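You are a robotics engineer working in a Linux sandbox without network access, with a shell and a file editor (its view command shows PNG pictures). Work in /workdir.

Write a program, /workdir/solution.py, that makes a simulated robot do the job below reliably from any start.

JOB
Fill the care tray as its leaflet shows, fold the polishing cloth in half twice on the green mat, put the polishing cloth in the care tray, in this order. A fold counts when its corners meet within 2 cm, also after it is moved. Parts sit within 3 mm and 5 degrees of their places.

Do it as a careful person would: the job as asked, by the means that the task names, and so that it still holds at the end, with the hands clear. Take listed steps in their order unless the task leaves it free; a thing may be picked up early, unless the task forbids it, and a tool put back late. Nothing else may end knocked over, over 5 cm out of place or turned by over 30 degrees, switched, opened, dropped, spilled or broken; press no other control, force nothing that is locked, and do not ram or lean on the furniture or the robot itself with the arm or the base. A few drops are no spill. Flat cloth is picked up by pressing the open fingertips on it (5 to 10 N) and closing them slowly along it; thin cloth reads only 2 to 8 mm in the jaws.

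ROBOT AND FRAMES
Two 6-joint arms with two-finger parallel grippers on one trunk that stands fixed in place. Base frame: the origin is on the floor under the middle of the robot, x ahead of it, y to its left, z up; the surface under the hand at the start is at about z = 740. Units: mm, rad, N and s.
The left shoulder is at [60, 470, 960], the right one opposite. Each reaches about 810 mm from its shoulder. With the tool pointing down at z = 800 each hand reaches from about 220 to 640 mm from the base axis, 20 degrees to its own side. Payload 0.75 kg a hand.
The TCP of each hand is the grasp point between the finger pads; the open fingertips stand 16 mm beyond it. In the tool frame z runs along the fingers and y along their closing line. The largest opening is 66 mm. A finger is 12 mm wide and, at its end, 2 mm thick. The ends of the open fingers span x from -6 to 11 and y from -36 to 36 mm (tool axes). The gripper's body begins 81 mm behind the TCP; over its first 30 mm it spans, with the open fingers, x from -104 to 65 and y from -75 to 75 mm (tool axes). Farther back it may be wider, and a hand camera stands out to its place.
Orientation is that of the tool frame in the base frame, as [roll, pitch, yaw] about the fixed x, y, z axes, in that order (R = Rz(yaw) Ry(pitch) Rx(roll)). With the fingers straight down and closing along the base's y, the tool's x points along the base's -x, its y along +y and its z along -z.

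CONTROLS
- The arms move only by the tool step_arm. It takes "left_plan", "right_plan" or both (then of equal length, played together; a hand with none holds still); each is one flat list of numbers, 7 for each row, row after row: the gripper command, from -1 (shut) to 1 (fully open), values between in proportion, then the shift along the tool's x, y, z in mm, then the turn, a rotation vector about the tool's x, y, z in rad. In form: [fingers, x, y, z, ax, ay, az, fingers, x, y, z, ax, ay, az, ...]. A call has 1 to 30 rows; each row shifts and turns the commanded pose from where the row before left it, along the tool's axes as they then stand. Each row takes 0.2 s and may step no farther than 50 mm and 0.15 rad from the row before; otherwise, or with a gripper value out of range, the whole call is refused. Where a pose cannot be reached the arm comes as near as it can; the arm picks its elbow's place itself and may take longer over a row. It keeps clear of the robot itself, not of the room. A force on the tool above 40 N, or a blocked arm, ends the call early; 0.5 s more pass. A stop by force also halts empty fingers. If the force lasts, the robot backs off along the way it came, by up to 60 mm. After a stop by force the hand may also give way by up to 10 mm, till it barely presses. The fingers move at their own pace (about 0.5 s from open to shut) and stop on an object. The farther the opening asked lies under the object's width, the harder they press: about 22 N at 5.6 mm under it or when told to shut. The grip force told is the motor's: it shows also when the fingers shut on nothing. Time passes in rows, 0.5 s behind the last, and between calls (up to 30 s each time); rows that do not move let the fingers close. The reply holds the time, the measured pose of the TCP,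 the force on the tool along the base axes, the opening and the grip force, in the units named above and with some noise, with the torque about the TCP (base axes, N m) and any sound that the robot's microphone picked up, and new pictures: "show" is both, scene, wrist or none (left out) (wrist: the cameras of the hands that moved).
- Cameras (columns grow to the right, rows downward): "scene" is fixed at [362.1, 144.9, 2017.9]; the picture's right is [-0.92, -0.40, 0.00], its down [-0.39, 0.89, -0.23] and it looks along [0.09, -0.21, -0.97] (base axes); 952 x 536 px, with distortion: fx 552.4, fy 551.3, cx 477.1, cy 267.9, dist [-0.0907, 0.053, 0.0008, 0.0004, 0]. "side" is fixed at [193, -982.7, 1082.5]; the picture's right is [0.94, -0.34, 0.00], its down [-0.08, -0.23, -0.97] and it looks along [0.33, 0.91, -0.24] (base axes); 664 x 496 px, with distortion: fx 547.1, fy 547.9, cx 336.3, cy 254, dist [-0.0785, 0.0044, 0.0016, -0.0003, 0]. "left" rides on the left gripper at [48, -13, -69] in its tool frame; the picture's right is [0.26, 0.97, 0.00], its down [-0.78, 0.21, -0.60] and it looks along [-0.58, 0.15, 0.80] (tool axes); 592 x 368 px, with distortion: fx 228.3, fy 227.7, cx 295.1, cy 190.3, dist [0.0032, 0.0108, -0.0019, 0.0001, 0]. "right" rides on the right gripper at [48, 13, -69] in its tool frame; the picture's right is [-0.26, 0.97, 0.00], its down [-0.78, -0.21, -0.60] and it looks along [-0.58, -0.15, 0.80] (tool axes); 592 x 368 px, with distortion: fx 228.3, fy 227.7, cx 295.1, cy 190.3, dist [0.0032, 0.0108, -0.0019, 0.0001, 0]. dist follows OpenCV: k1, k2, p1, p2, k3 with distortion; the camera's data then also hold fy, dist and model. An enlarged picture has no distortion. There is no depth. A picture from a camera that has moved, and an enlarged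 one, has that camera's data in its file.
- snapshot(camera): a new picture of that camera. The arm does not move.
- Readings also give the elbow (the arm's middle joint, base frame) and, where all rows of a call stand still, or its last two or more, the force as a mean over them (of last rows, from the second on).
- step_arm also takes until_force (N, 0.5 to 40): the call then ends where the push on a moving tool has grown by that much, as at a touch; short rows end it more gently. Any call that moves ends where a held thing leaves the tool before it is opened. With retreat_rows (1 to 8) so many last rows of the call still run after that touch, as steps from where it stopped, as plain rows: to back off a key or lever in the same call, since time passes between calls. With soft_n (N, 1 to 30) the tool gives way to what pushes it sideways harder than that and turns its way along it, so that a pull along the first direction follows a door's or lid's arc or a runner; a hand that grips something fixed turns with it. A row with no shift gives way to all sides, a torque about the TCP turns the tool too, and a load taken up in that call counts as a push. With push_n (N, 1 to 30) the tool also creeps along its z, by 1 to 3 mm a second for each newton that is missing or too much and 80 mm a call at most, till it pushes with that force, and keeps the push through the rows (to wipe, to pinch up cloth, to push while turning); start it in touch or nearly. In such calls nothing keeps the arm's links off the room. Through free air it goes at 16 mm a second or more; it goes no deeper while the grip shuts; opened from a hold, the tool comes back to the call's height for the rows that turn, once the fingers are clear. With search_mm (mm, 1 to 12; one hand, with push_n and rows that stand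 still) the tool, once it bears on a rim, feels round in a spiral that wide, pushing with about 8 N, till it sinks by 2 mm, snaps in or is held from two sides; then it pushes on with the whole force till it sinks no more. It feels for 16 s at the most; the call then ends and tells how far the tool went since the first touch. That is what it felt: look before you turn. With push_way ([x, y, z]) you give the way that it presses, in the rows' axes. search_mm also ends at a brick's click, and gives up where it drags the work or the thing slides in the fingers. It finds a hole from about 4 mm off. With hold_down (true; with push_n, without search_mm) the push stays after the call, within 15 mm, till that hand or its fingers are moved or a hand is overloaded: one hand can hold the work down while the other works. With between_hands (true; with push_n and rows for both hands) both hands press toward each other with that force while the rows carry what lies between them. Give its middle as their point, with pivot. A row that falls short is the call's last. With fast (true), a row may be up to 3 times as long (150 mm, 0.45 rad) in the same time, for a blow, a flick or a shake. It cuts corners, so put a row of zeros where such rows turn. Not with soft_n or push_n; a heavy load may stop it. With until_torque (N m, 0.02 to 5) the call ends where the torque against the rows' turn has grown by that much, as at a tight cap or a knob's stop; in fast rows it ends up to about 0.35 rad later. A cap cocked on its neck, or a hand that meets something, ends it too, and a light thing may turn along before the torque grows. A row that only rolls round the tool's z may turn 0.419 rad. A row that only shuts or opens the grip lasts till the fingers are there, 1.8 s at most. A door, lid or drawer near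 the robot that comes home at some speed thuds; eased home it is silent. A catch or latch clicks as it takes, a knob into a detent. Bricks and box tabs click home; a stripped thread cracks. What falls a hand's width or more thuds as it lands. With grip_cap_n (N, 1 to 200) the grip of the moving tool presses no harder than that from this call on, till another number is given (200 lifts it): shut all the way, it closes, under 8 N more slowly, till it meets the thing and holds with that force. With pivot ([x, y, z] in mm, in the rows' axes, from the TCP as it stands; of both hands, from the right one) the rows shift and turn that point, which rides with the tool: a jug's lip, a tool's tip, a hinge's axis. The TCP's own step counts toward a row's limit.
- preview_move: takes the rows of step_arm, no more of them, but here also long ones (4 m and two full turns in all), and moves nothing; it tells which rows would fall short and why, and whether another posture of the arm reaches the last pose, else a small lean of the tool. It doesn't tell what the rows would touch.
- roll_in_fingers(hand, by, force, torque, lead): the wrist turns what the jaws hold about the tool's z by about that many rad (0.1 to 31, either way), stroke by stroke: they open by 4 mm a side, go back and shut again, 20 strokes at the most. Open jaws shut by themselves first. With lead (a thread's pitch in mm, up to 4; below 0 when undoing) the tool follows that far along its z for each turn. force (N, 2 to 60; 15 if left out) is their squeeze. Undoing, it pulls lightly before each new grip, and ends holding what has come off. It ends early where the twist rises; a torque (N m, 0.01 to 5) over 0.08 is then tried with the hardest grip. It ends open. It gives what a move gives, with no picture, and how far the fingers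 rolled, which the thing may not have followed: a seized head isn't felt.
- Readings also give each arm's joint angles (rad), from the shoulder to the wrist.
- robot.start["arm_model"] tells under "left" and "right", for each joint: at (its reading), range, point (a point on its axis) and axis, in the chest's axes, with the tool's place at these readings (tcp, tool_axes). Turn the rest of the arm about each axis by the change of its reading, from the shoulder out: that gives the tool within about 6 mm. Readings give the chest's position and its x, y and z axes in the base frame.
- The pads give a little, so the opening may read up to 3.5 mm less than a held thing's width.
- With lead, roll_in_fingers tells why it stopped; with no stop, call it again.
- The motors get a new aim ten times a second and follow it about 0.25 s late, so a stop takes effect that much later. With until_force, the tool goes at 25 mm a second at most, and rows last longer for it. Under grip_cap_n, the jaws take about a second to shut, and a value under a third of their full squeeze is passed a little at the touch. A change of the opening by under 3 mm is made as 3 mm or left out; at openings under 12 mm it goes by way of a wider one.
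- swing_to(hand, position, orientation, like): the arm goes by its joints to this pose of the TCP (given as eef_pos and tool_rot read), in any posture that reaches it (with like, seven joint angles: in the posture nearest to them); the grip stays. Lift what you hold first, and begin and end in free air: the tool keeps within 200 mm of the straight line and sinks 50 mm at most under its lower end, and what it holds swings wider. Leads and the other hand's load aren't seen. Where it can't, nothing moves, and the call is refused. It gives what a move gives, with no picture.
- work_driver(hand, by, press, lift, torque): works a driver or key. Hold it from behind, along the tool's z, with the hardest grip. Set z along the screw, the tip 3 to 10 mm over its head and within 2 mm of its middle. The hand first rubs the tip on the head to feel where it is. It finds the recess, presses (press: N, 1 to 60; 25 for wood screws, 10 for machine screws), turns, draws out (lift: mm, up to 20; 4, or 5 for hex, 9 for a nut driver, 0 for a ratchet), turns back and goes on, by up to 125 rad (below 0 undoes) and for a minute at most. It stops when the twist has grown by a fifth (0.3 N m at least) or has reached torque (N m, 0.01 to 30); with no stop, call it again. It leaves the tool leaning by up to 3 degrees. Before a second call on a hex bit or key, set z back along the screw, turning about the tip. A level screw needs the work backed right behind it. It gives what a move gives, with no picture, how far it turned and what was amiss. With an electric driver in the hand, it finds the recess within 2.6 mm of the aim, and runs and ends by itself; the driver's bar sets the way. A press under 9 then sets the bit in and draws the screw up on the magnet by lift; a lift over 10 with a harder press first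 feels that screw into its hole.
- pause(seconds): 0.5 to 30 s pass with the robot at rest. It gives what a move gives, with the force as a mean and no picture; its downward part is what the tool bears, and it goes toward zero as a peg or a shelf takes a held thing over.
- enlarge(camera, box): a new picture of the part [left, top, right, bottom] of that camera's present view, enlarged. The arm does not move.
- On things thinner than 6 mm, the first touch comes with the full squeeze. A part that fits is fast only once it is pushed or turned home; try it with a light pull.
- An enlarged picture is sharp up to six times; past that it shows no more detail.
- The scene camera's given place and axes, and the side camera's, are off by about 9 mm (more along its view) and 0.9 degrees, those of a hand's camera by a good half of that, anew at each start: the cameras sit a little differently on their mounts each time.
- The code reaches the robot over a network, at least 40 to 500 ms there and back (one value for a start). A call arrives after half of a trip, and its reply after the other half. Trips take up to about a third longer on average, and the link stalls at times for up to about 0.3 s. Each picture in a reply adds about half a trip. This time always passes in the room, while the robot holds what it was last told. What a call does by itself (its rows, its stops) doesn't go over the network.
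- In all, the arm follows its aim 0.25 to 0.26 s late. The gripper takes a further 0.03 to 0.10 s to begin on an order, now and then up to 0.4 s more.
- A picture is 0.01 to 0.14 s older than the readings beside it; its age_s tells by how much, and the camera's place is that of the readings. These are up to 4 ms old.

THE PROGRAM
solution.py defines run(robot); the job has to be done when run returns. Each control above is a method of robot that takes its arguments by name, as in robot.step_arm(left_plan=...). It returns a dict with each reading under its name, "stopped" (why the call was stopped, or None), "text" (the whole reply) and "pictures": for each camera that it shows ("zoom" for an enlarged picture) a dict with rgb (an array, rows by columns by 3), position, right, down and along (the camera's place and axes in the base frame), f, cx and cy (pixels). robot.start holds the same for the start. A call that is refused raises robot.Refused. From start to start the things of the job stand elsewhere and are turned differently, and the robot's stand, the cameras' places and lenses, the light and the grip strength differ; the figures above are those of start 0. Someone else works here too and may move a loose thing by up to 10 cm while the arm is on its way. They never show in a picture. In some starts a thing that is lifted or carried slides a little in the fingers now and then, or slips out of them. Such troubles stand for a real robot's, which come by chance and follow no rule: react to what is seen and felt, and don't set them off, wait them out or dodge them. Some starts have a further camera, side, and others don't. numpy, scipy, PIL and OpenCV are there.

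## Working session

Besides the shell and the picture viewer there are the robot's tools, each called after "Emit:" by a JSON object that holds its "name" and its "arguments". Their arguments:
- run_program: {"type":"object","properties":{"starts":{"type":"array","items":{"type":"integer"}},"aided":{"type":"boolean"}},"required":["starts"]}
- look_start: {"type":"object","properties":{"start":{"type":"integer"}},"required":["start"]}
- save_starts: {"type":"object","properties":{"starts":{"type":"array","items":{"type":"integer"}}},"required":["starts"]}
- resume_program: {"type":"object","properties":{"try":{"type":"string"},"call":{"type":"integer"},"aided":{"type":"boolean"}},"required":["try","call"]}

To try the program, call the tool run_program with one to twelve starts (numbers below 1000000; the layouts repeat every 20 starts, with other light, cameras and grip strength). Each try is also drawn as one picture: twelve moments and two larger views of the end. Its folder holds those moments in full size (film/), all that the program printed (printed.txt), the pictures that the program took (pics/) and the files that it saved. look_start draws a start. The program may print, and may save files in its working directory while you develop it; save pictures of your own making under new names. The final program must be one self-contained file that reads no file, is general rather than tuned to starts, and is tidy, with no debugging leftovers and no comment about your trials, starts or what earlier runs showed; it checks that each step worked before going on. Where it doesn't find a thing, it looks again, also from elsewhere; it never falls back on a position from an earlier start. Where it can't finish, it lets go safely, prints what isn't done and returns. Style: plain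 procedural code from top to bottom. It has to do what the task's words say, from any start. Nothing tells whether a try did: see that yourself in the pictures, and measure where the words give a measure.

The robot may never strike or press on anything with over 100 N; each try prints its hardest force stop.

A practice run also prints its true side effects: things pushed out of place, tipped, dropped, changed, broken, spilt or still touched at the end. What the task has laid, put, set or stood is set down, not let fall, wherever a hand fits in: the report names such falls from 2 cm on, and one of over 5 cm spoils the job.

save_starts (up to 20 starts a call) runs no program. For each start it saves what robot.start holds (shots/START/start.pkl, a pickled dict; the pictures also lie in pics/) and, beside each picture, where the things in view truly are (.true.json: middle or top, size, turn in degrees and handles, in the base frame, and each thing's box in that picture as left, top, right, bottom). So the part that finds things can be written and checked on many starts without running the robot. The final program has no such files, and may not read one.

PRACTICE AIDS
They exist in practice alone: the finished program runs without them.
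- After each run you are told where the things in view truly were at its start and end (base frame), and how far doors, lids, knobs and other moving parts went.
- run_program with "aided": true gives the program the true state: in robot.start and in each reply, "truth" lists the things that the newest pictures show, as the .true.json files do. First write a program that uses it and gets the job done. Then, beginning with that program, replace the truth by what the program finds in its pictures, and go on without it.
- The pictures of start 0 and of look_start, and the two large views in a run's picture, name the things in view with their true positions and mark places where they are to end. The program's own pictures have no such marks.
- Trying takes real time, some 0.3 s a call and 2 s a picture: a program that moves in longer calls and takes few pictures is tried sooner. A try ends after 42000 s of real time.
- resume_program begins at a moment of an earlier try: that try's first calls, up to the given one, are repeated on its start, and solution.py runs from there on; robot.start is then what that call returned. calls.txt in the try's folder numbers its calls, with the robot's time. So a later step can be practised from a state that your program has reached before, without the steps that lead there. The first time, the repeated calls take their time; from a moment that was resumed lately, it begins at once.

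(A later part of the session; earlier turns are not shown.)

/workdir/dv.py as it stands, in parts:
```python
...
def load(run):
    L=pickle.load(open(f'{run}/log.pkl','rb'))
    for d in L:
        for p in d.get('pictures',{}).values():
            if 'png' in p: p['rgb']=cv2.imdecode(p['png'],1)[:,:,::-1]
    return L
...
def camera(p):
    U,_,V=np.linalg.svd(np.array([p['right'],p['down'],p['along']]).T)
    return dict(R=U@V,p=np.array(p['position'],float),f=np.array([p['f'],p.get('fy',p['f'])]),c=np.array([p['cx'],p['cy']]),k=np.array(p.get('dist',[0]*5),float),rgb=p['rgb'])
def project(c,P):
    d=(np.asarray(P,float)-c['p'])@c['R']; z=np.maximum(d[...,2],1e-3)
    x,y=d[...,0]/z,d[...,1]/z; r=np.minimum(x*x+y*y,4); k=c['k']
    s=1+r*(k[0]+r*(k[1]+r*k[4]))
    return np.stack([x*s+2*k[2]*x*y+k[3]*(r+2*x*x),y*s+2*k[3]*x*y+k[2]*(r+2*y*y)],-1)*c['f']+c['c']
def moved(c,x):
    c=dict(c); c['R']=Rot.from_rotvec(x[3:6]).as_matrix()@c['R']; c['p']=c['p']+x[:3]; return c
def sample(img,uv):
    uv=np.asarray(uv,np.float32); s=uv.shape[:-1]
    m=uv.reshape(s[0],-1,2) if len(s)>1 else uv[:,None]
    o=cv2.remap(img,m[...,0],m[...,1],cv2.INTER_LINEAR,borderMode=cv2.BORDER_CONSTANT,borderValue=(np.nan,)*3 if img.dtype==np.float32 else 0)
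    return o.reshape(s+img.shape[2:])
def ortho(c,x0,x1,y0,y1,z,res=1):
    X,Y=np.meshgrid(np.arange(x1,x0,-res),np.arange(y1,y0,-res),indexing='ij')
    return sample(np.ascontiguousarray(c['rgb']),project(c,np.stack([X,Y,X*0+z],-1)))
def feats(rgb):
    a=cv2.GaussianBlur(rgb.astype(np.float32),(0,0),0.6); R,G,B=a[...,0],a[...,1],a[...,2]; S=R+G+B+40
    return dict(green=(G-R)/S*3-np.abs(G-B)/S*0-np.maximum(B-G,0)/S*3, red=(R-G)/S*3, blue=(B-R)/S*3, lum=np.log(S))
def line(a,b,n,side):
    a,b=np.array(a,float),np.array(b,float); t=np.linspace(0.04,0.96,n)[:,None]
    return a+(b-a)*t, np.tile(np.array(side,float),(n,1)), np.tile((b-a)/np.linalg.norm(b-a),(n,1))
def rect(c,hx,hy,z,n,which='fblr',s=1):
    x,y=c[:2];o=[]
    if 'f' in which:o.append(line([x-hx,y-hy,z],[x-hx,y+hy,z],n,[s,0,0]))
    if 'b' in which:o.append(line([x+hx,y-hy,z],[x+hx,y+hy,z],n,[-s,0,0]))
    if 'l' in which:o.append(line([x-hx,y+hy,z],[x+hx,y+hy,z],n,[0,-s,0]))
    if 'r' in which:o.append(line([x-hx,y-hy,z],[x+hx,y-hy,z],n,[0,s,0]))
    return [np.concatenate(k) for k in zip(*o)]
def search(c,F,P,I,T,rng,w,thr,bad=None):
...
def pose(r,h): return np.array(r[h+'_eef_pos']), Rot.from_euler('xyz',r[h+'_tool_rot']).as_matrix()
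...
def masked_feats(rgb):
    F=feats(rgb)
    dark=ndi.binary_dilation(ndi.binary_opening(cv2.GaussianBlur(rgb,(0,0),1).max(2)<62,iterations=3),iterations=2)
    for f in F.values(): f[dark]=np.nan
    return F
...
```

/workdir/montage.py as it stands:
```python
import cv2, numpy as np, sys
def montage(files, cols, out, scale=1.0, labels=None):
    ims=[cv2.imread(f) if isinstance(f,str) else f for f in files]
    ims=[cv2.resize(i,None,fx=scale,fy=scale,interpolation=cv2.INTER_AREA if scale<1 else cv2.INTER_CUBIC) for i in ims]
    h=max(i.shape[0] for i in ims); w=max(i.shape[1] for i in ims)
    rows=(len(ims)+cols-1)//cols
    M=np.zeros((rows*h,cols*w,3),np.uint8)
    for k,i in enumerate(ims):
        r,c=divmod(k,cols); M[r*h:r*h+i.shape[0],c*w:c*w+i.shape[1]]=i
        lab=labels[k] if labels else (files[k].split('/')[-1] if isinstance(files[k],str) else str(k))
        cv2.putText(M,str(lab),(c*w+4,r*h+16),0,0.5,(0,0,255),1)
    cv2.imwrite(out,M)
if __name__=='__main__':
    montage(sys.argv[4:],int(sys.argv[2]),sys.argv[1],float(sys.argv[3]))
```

View /workdir/v/a.png

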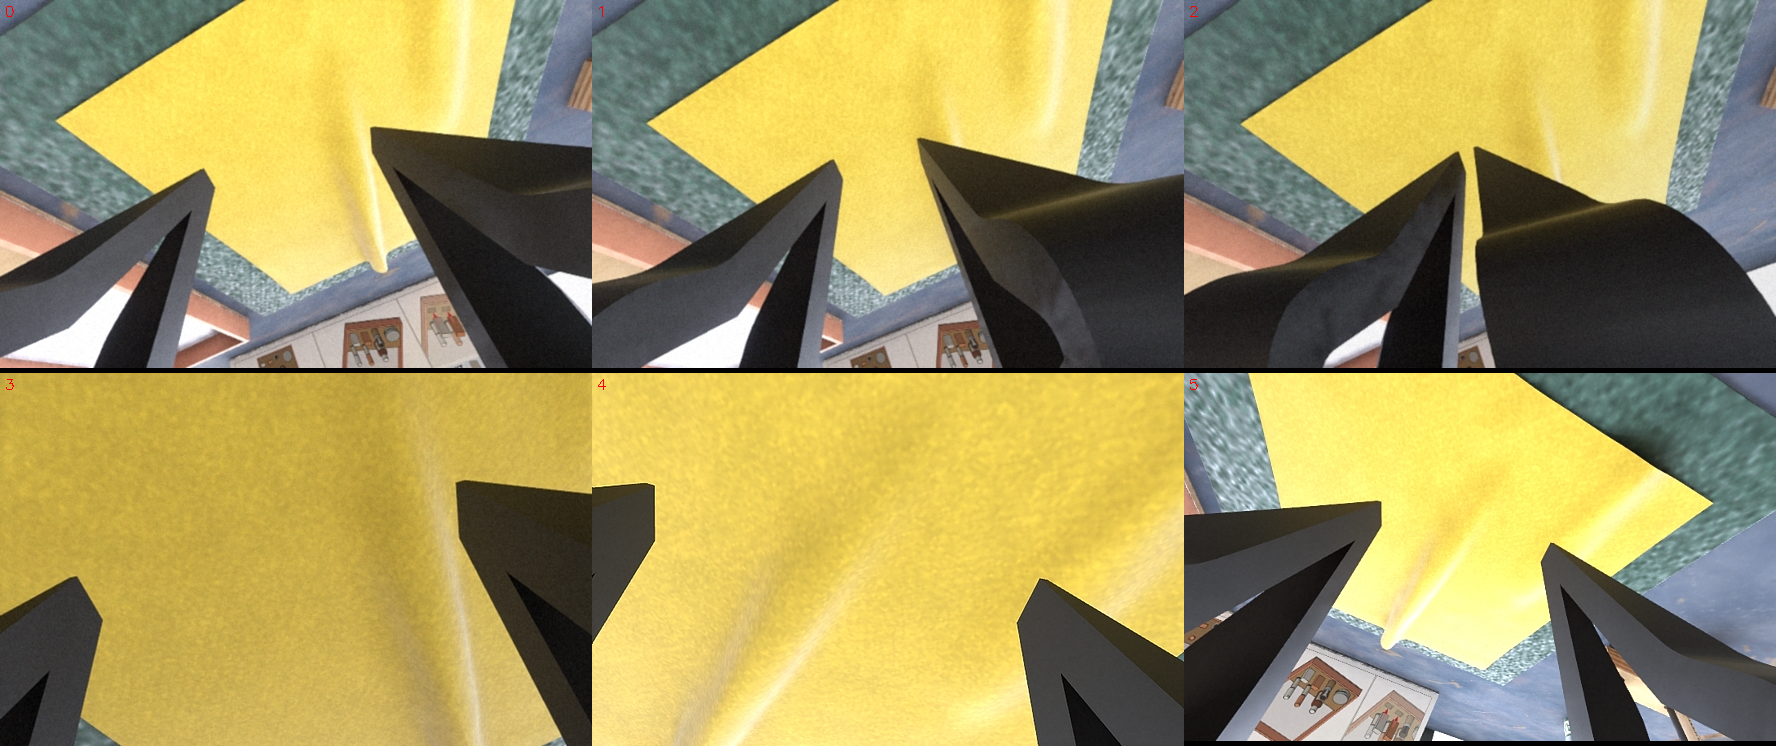

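View /workdir/v/b.png

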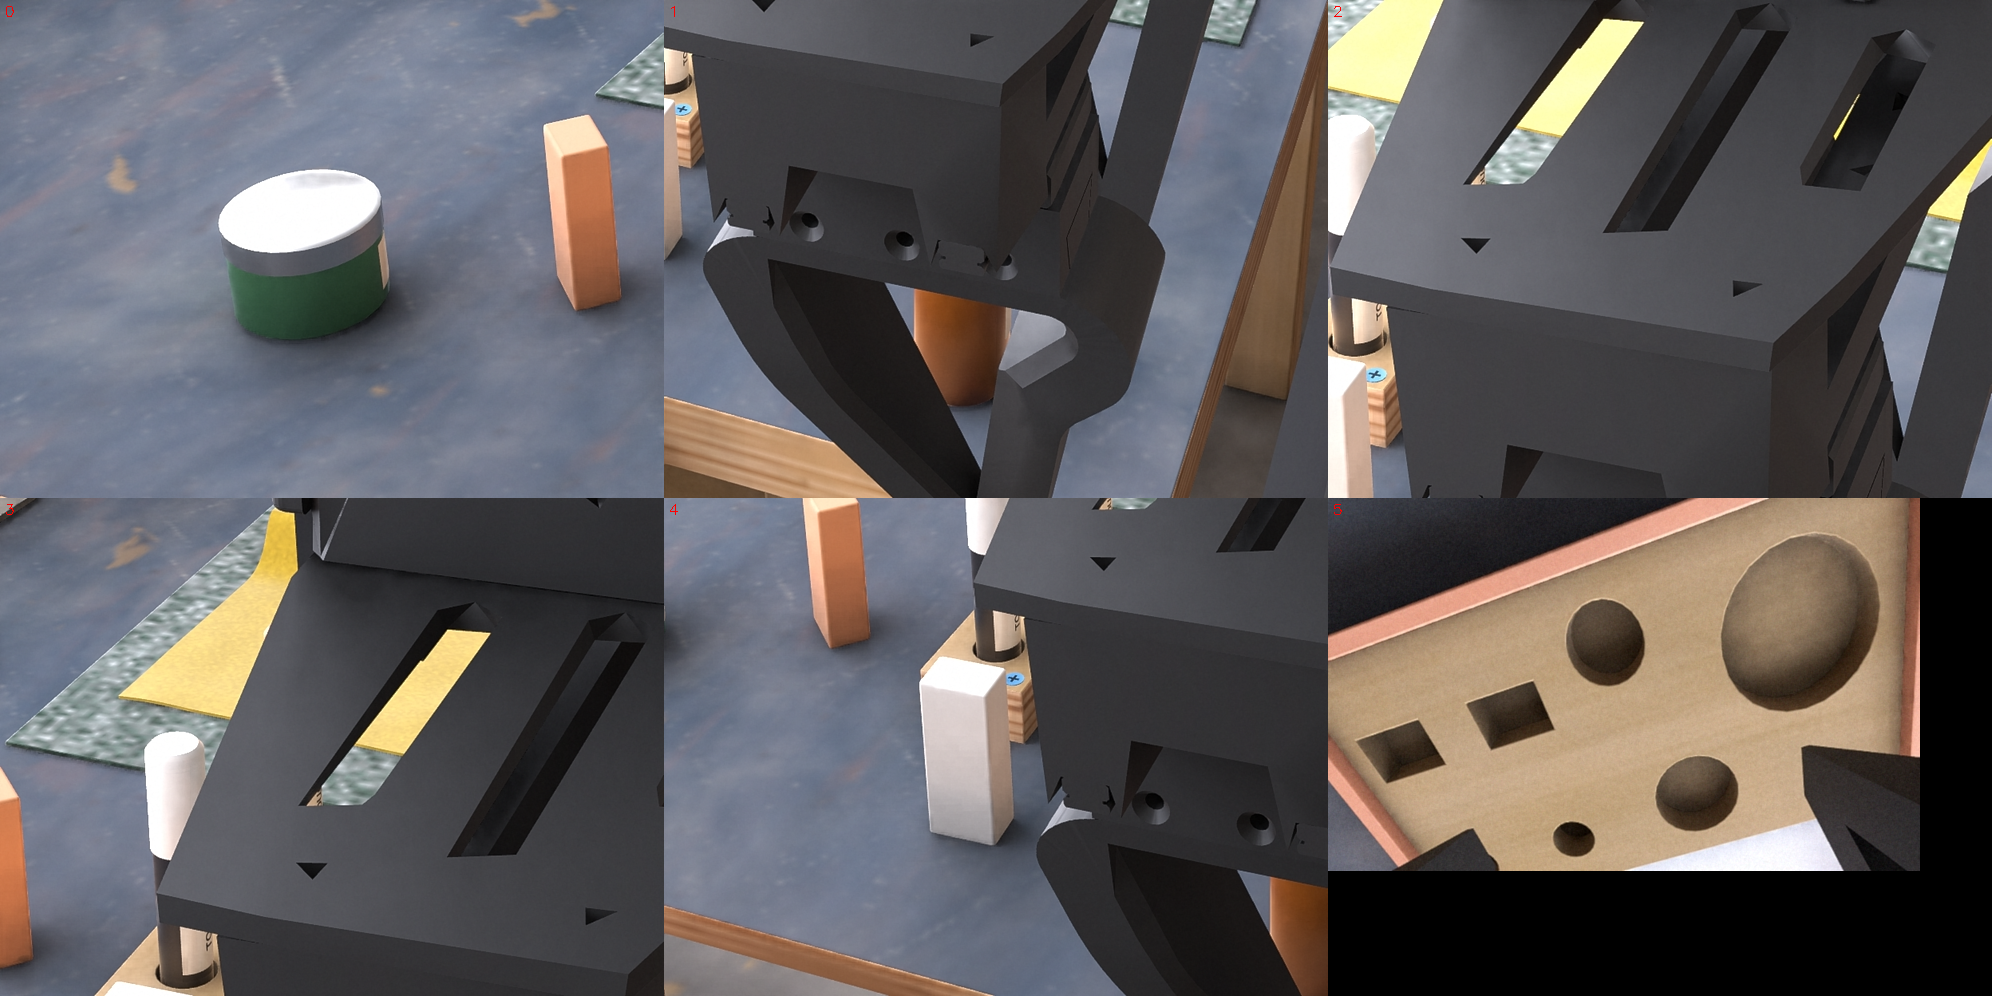

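```bash
cd /workdir; cat > a5.py <<'E'
from dv import *
L=load('runs/005_start5')
def toolcam(d,h,p):
    c=camera(p); P,R=pose(d,h); c['p']=R.T@(c['p']-P); c['R']=R.T@c['R']; return c
def model(m,g):
    xa,xb,sx1,sy1,sx2,sy2,th,g0=m; o=[]
    for s in (1,-1):
        y=g/2+g0
        o.append(line([xa,s*y,16],[xb,s*y,16],12,[0,s*.3,-1]))
        o.append(line([xa,s*(y+th),16],[xa+sx1*35,s*(y+th+sy1*35),-19],20,[-1,0,0]))
        o.append(line([xb,s*y,16],[xb+sx2*35,s*(y+sy2*35),-19],20,[0,s,0]))
    return [np.concatenate(k) for k in zip(*o)]
D=[]
for d in L:
    if d['tag'] in('finger',) and d[d['hand']+'_finger_gap']>30:
        h=d['hand']; c=toolcam(d,h,d['pictures'][h]); D.append((h,c,d[h+'_finger_gap'],-feats(c['rgb'])['lum'])); last=d
    if d['tag']=='fzoom':
        h=d['hand']; c=toolcam(last,h,d['pictures']['zoom']); D.append((h,c,last[h+'_finger_gap'],-feats(c['rgb'])['lum']))
print([(k[0],k[1]['p']) for k in D[::4]])
m0=np.array([8.5,-3.5,.3,.45,-.4,.08,2,0]); x=np.r_[m0,np.zeros(12)]
cam=lambda x,h,c:moved(c,x[8:14] if h=='right' else x[14:20])
for h,c,g,F in D: F[:]=np.exp(-F)*-1/300
for rng,sc in [(14,4),(8,2),(5,1),(3,.4),(2,.3)]:
    Ms=[search(cam(x,h,c),F,*model(x[:8],g),rng*c['f'][0]//228,2,.3) for h,c,g,F in D]
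    def res(x): return np.concatenate([(((project(cam(x,h,c),model(x[:8],g)[0])-M[1])*M[2]).sum(1))[M[0]] for (h,c,g,F),M in zip(D,Ms)]+[(x[8:]/np.tile([3,3,3,.006,.006,.006],2))*sc*.5,[(x[0]+x[1]-5)*10]])
    s=least_squares(res,x,loss='soft_l1',f_scale=sc); x=s.x
    print(len(s.fun),np.median(abs(s.fun)),x[:8].round(3))
print(x[8:11],np.degrees(x[11:14]),x[14:17],np.degrees(x[17:20]))
ims=[]
for (h,c,g,F),M in zip(D,Ms):
    im=c['rgb'][:,:,::-1].copy()
    for u in project(cam(x,h,c),model(x[:8],g)[0]): cv2.circle(im,tuple(np.round(u).astype(int)),1,(0,0,255),-1)
    ims.append(im)
montage([ims[i] for i in (1,3,5)],3,'v/a.png')
np.set_printoptions(precision=4);print(x[:8])
E
python3 a5.py
```

```text
[('right', array([ 47.95,  13.53, -69.06])), ('left', array([ 48.08, -13.62, -69.67]))]
571 0.37259367318431375 [ 7.04 -2.03  0.26  0.3  -0.37  0.1   6.32  0.02]
768 0.30362977760947807 [ 7.2  -2.2   0.22  0.41 -0.37  0.1   3.53  0.07]
773 0.28475058586409036 [ 7.23 -2.23  0.21  0.43 -0.37  0.11  3.49  0.04]
771 0.22821144327219933 [ 7.18 -2.18  0.21  0.43 -0.36  0.11  3.85  0.03]
761 0.2149411039330184 [ 7.17 -2.17  0.21  0.45 -0.37  0.11  3.98  0.02]
[-2.39  1.7   6.21] [ 0.26 -0.63 -0.01] [-1.22  6.44  6.4 ] [ 0.15  0.21 -0.23]
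[ 7.1655 -2.1654  0.207   0.4449 -0.3688  0.1089  3.9752  0.0218]
```

View /workdir/v/a.png

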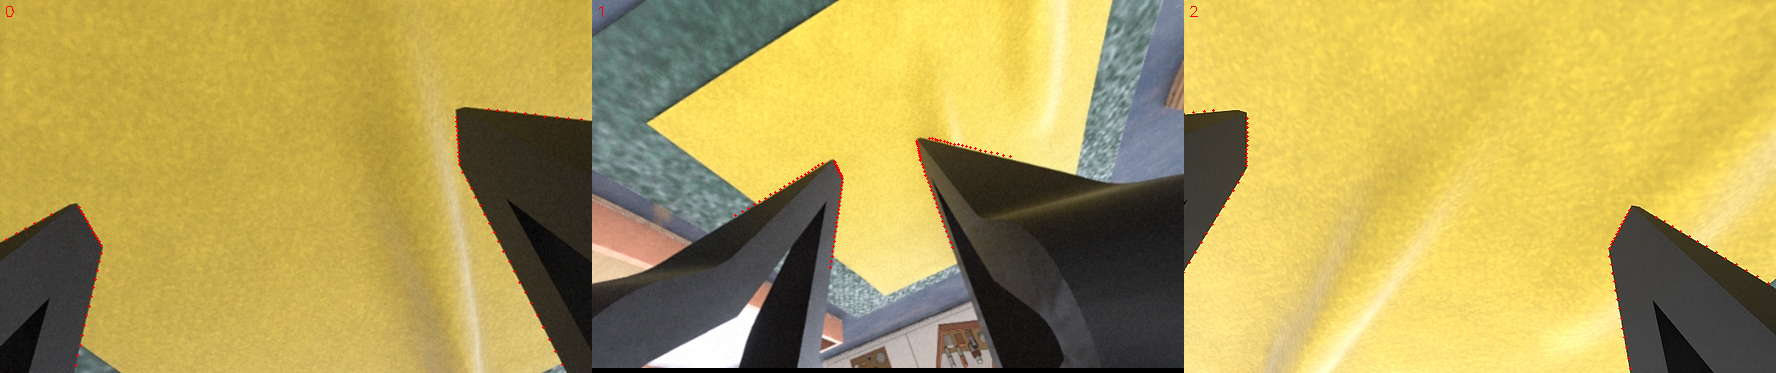

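```bash
cd /workdir; sed -i 's/xa,xb,sx1,sy1,sx2,sy2,th,g0=m; o=\[\]/xa,xb,sx1,sy1,sx2,sy2,th,g0=m; o=[]; dz=g0; g0=0/; s/line(\[xa,s\*y,16\],\[xb,s\*y,16\]/line([xa,s*y,16],[xb,s*y,16+dz]/; s/line(\[xb,s\*y,16\],\[xb+sx2\*35,s\*(y+sy2\*35),-19\]/line([xb,s*y,16+dz],[xb+sx2*20,s*(y+sy2*20),-4]/; s/\[xa+sx1\*35,s\*(y+th+sy1\*35),-19\]/[xa+sx1*20,s*(y+th+sy1*20),-4]/; s/m0=np.array(\[8.5,-3.5,.3,.45,-.4,.08,2,0\])/m0=np.array([7.2,-2.2,.37,.47,-.37,.1,1.5,0])/; s/\[(x\[0\]+x\[1\]-5)\*10\]/[(x[0]+x[1]-5)*10,(x[2]+x[4])*50]/; s/\[(14,4),(8,2),(5,1),(3,.4),(2,.3)\]/[(20,4),(14,3),(8,2),(5,1),(3,.4),(2,.3)]/' a5.py; python3 a5.py
cat > a6.py <<'E'
from dv import *
A=pickle.load(open('/tmp/a2.pkl','rb'))['right']
L=load('runs/005_start5')
H0=np.array([[-121.5,66,25.5,25.5],[-74,20,16.5,16.5],[-136.5,4,12.5,12.5],[-70,-34,8.5,8.5],[-70,-79,8.5,8.5],[-124.5,-35,8.7,12.7],[-124.5,-79.5,8.7,12.7]])
def holes(H,z,t):
    o=[]
    for i,(x,y,a,b) in enumerate(H):
        if i<5:
            th=np.linspace(0,6.283,int(10+a),endpoint=False); e=np.stack([np.cos(th),np.sin(th),0*th],1)
            o.append(([x+t[0],y+t[1],z]+a*e,-e,np.cross([0,0,1],e)))
        else: o.append(rect([x+t[0],y+t[1]],a,b,z,6))
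    return [np.concatenate(k) for k in zip(*o)]
D=[dict(c=c,B=B,F=masked_feats(c['rgb']),c0=c0) for d,c0,c,B in A]
mat=np.array([470,-15.]);tray=np.array([470,-320.]); M=rect(mat,175,180,742,60)
x=np.r_[H0.ravel(),764,np.zeros(15)]; sig=np.r_[[.04]*6,[4]*3,[.01]*3,[.02]*3]
for rng in (4,3,2):
    for k in D:
        c=moved(k['c'],k['B']@x[29:]); k['m']=search(c,k['F']['green'],*M,rng,2,.08); k['h']=search(c,-k['F']['lum'],*holes(x[:28].reshape(7,4),x[28],tray),rng,1.5,.1)
    def res(x):
        P=holes(x[:28].reshape(7,4),x[28],tray)[0]; o=[]
        for k in D:
            c=moved(k['c'],k['B']@x[29:])
            for Q,m in((M[0],k['m']),(P,k['h'])): o.append(((project(c,Q)-m[1])*m[2]).sum(1)[m[0]])
        return np.concatenate(o+[x[29:]/sig*.3,(x[:28]-H0.ravel())*.01])
    s=least_squares(res,x,loss='soft_l1',f_scale=.3,x_scale='jac',max_nfev=10); x=s.x
print(np.median(abs(s.fun)),x[:28].reshape(7,4),x[28])
# zooms of start 5
H=x[:28].reshape(7,4).copy(); z=x[28]; tray=np.array([420,-320.]); Z=[]
for d in L:
    if d['tag']=='tzoom':
        c=camera(d['pictures']['zoom']); F=-masked_feats(c['rgb'])['lum']
        # coarse shift by scan
        P,I,T=holes(H,z,tray); best=None; G=np.nan_to_num(F,nan=-6)
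        for dx in range(-30,31,2):
            for dy in range(-30,31,2):
                sc=np.nansum(np.clip(sample(G,project(c,P+I*3+[dx,dy,0]))-sample(G,project(c,P-I*3+[dx,dy,0])),-.3,.3))
                if best is None or sc>best[0]: best=(sc,dx,dy)
        Z.append(dict(c=moved(c,np.array([-best[1],-best[2],0,0,0,0.])),F=F))
y=np.r_[H.ravel(),np.zeros(6*len(Z))]
for rng,sc in ((14,3),(8,1),(4,.5),(2,.3),(2,.3)):
    for i,k in enumerate(Z): k['h']=search(moved(k['c'],y[28+6*i:]),k['F'],*holes(y[:28].reshape(7,4),z,tray),rng,1.5,.1)
    def res(y):
        P=holes(y[:28].reshape(7,4),z,tray)[0]
        return np.concatenate([((project(moved(k['c'],y[28+6*i:]),P)-k['h'][1])*k['h'][2]).sum(1)[k['h'][0]] for i,k in enumerate(Z)]+[(y[:28]-H.ravel())*(1 if rng<5 else 30)*np.tile([1,1,.1,.1],7)])
    s=least_squares(res,y,loss='soft_l1',f_scale=sc,x_scale='jac',max_nfev=30); y=s.x
print(np.median(abs(s.fun)),y[:28].reshape(7,4))
montage([ortho(moved(k['c'],y[28+6*i:]),240,400,-440,-200,z,.5)[:,:,::-1] for i,k in enumerate(Z)],3,'v/a.png')
E
python3 a6.py
```

```text
[('right', array([ 47.95,  13.53, -69.06])), ('left', array([ 48.08, -13.62, -69.67]))]
734 0.41863197271470504 [ 7.14 -2.13  0.2   0.58 -0.33  0.09  7.63 -0.2 ]
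805 0.3138919580020077 [ 7.14 -2.14  0.28  0.15 -0.36  0.1   3.5  -0.03]
829 0.26317931859918026 [ 7.24 -2.24  0.25  0.3  -0.35  0.1   3.41 -0.06]
827 0.24261585028985122 [ 7.22 -2.22  0.23  0.4  -0.35  0.11  3.52 -0.13]
822 0.2088214583181376 [ 7.16 -2.16  0.28  0.47 -0.29  0.11  3.86 -0.71]
811 0.19452907802156671 [ 7.11 -2.11  0.28  0.5  -0.28  0.11  4.19 -0.78]
[4.04 1.73 9.76] [ 0.3  -5.42 -0.02] [ 5.43  6.28 10.23] [ 0.05 -4.74 -0.22]
[ 7.1066 -2.1067  0.2801  0.4985 -0.2828  0.1104  4.1862 -0.7757]Traceback (most recent call last):
  File "/workdir/a6.py", line 25, in <module>
    s=least_squares(res,x,loss='soft_l1',f_scale=.3,x_scale='jac',max_nfev=10); x=s.x
    return func(*args, **kwargs)
    result = trf(vector_fun.fun, vector_fun.jac, x0, f0, J0, lb, ub, ftol, xtol,
                 gtol, max_nfev, x_scale, loss_function, tr_solver,
                 tr_options.copy(), verbose, callback=callback_wrapped)
    return trf_no_bounds(
        fun, jac, x0, f0, J0, ftol, xtol, gtol, max_nfev, x_scale,
        loss_function, tr_solver, tr_options, verbose, callback=callback)
    f_new = fun(x_new)
    self._update_fun()
    ~~~~~~~~~~~~~~~~^^
    self.f = self.fun_wrapped(xp_copy(self.x))
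             ~~~~~~~~~~~~~~~~^^^^^^^^^^^^^^^^^
    return np.atleast_1d(self.fun(x))
                         ~~~~~~~~^^^
    return self.f(x, *self.args, **self.kwargs)
           ~~~~~~^^^^^^^^^^^^^^^^^^^^^^^^^^^^^^
  File "/workdir/a6.py", line 23, in res
    for Q,m in((M[0],k['m']),(P,k['h'])): o.append(((project(c,Q)-m[1])*m[2]).sum(1)[m[0]])
                                                     ~~~~~~~~~~~~^~~~~
ValueError: operands could not be broadcast together with shapes (160,2) (167,2) 
```

View /workdir/v/a.png

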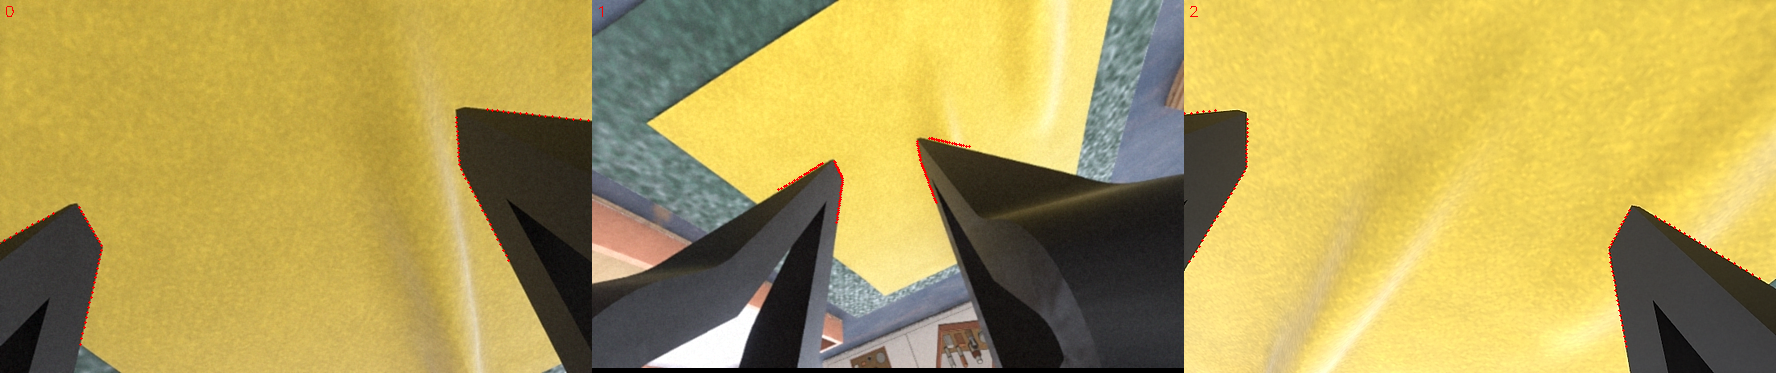

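```bash
cd /workdir; sed -i 's/dz=g0; g0=0/dx=g0; dz=0; g0=0/; s/line(\[xa,s\*(y+th),16\],\[xa+sx1\*20/line([xa+dx,s*(y+th),16],[xa+dx+sx1*20/; s/,(x\[2\]+x\[4\])\*50\]/,(x[6]-1.5)*.5]/' a5.py; python3 a5.py; sed -i 's/int(10+a)/int(10+H0[i,2])/' a6.py; python3 a6.py
```

```text
[('right', array([ 47.95,  13.53, -69.06])), ('left', array([ 48.08, -13.62, -69.67]))]
734 0.42685155553562326 [ 6.67 -1.66  0.15  0.89 -0.37  0.1   4.14  1.36]
802 0.3147435755335174 [ 5.23 -0.23  0.24  0.12 -0.39  0.12  2.53  4.22]
829 0.25712766960903205 [ 4.55  0.45  0.23  0.29 -0.39  0.12  2.82  5.5 ]
827 0.24105468604912594 [ 4.29  0.71  0.2   0.43 -0.39  0.12  2.98  6.01]
824 0.20177665606372142 [ 4.39  0.61  0.19  0.47 -0.39  0.12  3.58  5.64]
813 0.18908489916999882 [ 3.78  1.22  0.18  0.49 -0.4   0.12  3.89  6.78]
[0.44 1.81 6.02] [ 0.33 -0.27  0.  ] [1.79 6.28 6.27] [ 0.09  0.43 -0.26]
[ 3.7756  1.2243  0.1841  0.4922 -0.3956  0.1187  3.8921  6.7803]
0.2348951301729984 [[-121.15   65.6    25.36   25.5 ]
 [ -73.02   19.68   16.15   16.5 ]
 [-135.8     3.4    12.26   12.5 ]
 [ -68.89  -35.59    7.8     8.5 ]
 [ -68.95  -80.6     7.7     8.5 ]
 [-123.69  -36.52    8.23   12.32]
 [-123.57  -80.63    8.18   12.25]] 762.0929856689551
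0.07863064231090403 [[-120.85   65.58   25.7    25.5 ]
 [ -72.88   19.52   16.68   16.5 ]
 [-135.86    3.49   12.72   12.5 ]
 [ -68.88  -35.59    8.61    8.5 ]
 [ -68.93  -80.6     8.58    8.5 ]
 [-123.81  -36.52    8.72   12.68]
 [-123.83  -80.56    8.7    12.64]]
```

View /workdir/v/a.png

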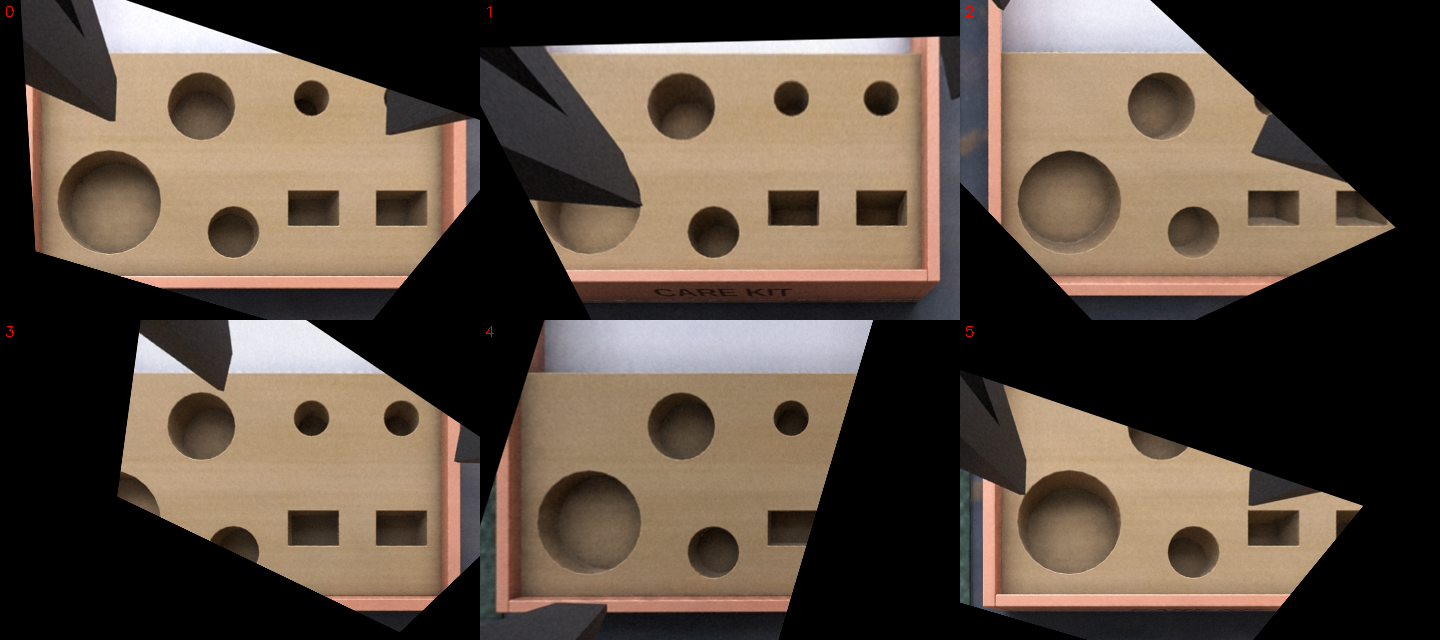

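```bash
cd /workdir
cat > a7.py <<'E'
from dv import *
L=load('runs/005_start5')
def toolcam(d,h,p):
    c=camera(p); P,R=pose(d,h); c['p']=R.T@(c['p']-P); c['R']=R.T@c['R']; return c
ims=[]
def edges(rgb,u0):
    # silhouette lines near a fingertip
    g=rgb[...,0].astype(np.float32)
    m=(cv2.GaussianBlur(g,(0,0),.7)<135).astype(np.uint8)
    big=cv2.resize(g,None,fx=4,fy=4,interpolation=cv2.INTER_CUBIC)<135
    cs,_=cv2.findContours(big.astype(np.uint8),cv2.RETR_EXTERNAL,cv2.CHAIN_APPROX_NONE)
    out=[]
    for c in sorted(cs,key=len)[-3:]:
        a=cv2.approxPolyDP(c,3,True)[:,0]/4-.375
        out+=[p for p in a if np.linalg.norm(p-u0)<45*rgb.shape[0]/368*(2.2 if rgb.shape[0]!=368 else 1)]
    return np.array(out)
for d in L:
    if d['tag']=='finger': last=d
    if d['tag'] in('finger','fzoom') and last[last['hand']+'_finger_gap']>30:
        h=d['hand']; c=toolcam(last,h,list(d['pictures'].values())[0]); g=last[h+'_finger_gap']
        c=moved(c,np.array([-2.4,1.7,6.2,0,0,0]) if h=='right' else np.array([-1.2,6.4,6.4,0,0,0]))
        for s in (1,-1):
            E=edges(c['rgb'],project(c,[2.5,s*g/2,16]))
            r=np.c_[(E-c['c'])/c['f'],np.ones(len(E))]@c['R'].T
            P=c['p']+r*((16-c['p'][2])/r[:,2])[:,None]
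            print(h,d['tag'],g,s,(P[:,:2]-[0,s*g/2]).round(1).tolist())
E
python3 a7.py
```

```text
right finger 66.0 1 [[8.9, 2.3], [9.0, 0.7], [8.1, 0.4], [-1.1, 0.5]]
right finger 66.0 -1 [[-0.7, 0.5], [8.6, 0.5], [8.9, -0.7]]
right fzoom 66.0 1 [[9.1, 0.4], [-1.0, 0.3], [8.9, 2.4], [9.1, 1.6]]
right fzoom 66.0 -1 [[8.8, 0.7], [8.9, -0.9], [4.9, -17.1], [-0.9, 0.7]]
right finger 49.9 1 [[9.0, 2.4], [9.2, 0.7], [-1.3, 0.6]]
right finger 49.9 -1 [[-0.9, 0.2], [8.8, 0.3], [9.0, -1.0]]
right finger 33.0 1 [[8.2, 3.1], [8.7, 0.9], [-1.3, 0.6]]
right finger 33.0 -1 [[-2.5, -0.2], [0.6, 0.6], [8.4, 0.3], [8.5, -0.9]]
left finger 66.0 1 [[7.4, 1.5], [7.0, 0.1], [-2.5, 0.3]]
left finger 66.0 -1 [[-3.0, -0.6], [7.5, -0.5], [7.7, -1.5]]
left fzoom 66.0 1 [[7.3, 0.1], [-2.8, 0.2], [7.3, 1.8]]
left fzoom 66.0 -1 [[7.6, -1.7], [4.8, -9.7], [-2.4, -0.0], [7.5, -0.2]]
left finger 49.9 1 [[7.9, 2.0], [8.0, 0.6], [7.6, 0.3], [-1.7, 0.4]]
left finger 49.9 -1 [[-2.0, -0.0], [8.1, -0.1], [7.9, -2.6]]
left finger 33.0 1 [[7.9, 1.6], [7.6, 0.0], [0.1, 0.1], [-3.4, 0.7]]
left finger 33.0 -1 [[-3.1, -0.3], [8.0, -0.3], [8.2, -0.8], [7.8, -2.5]]
```

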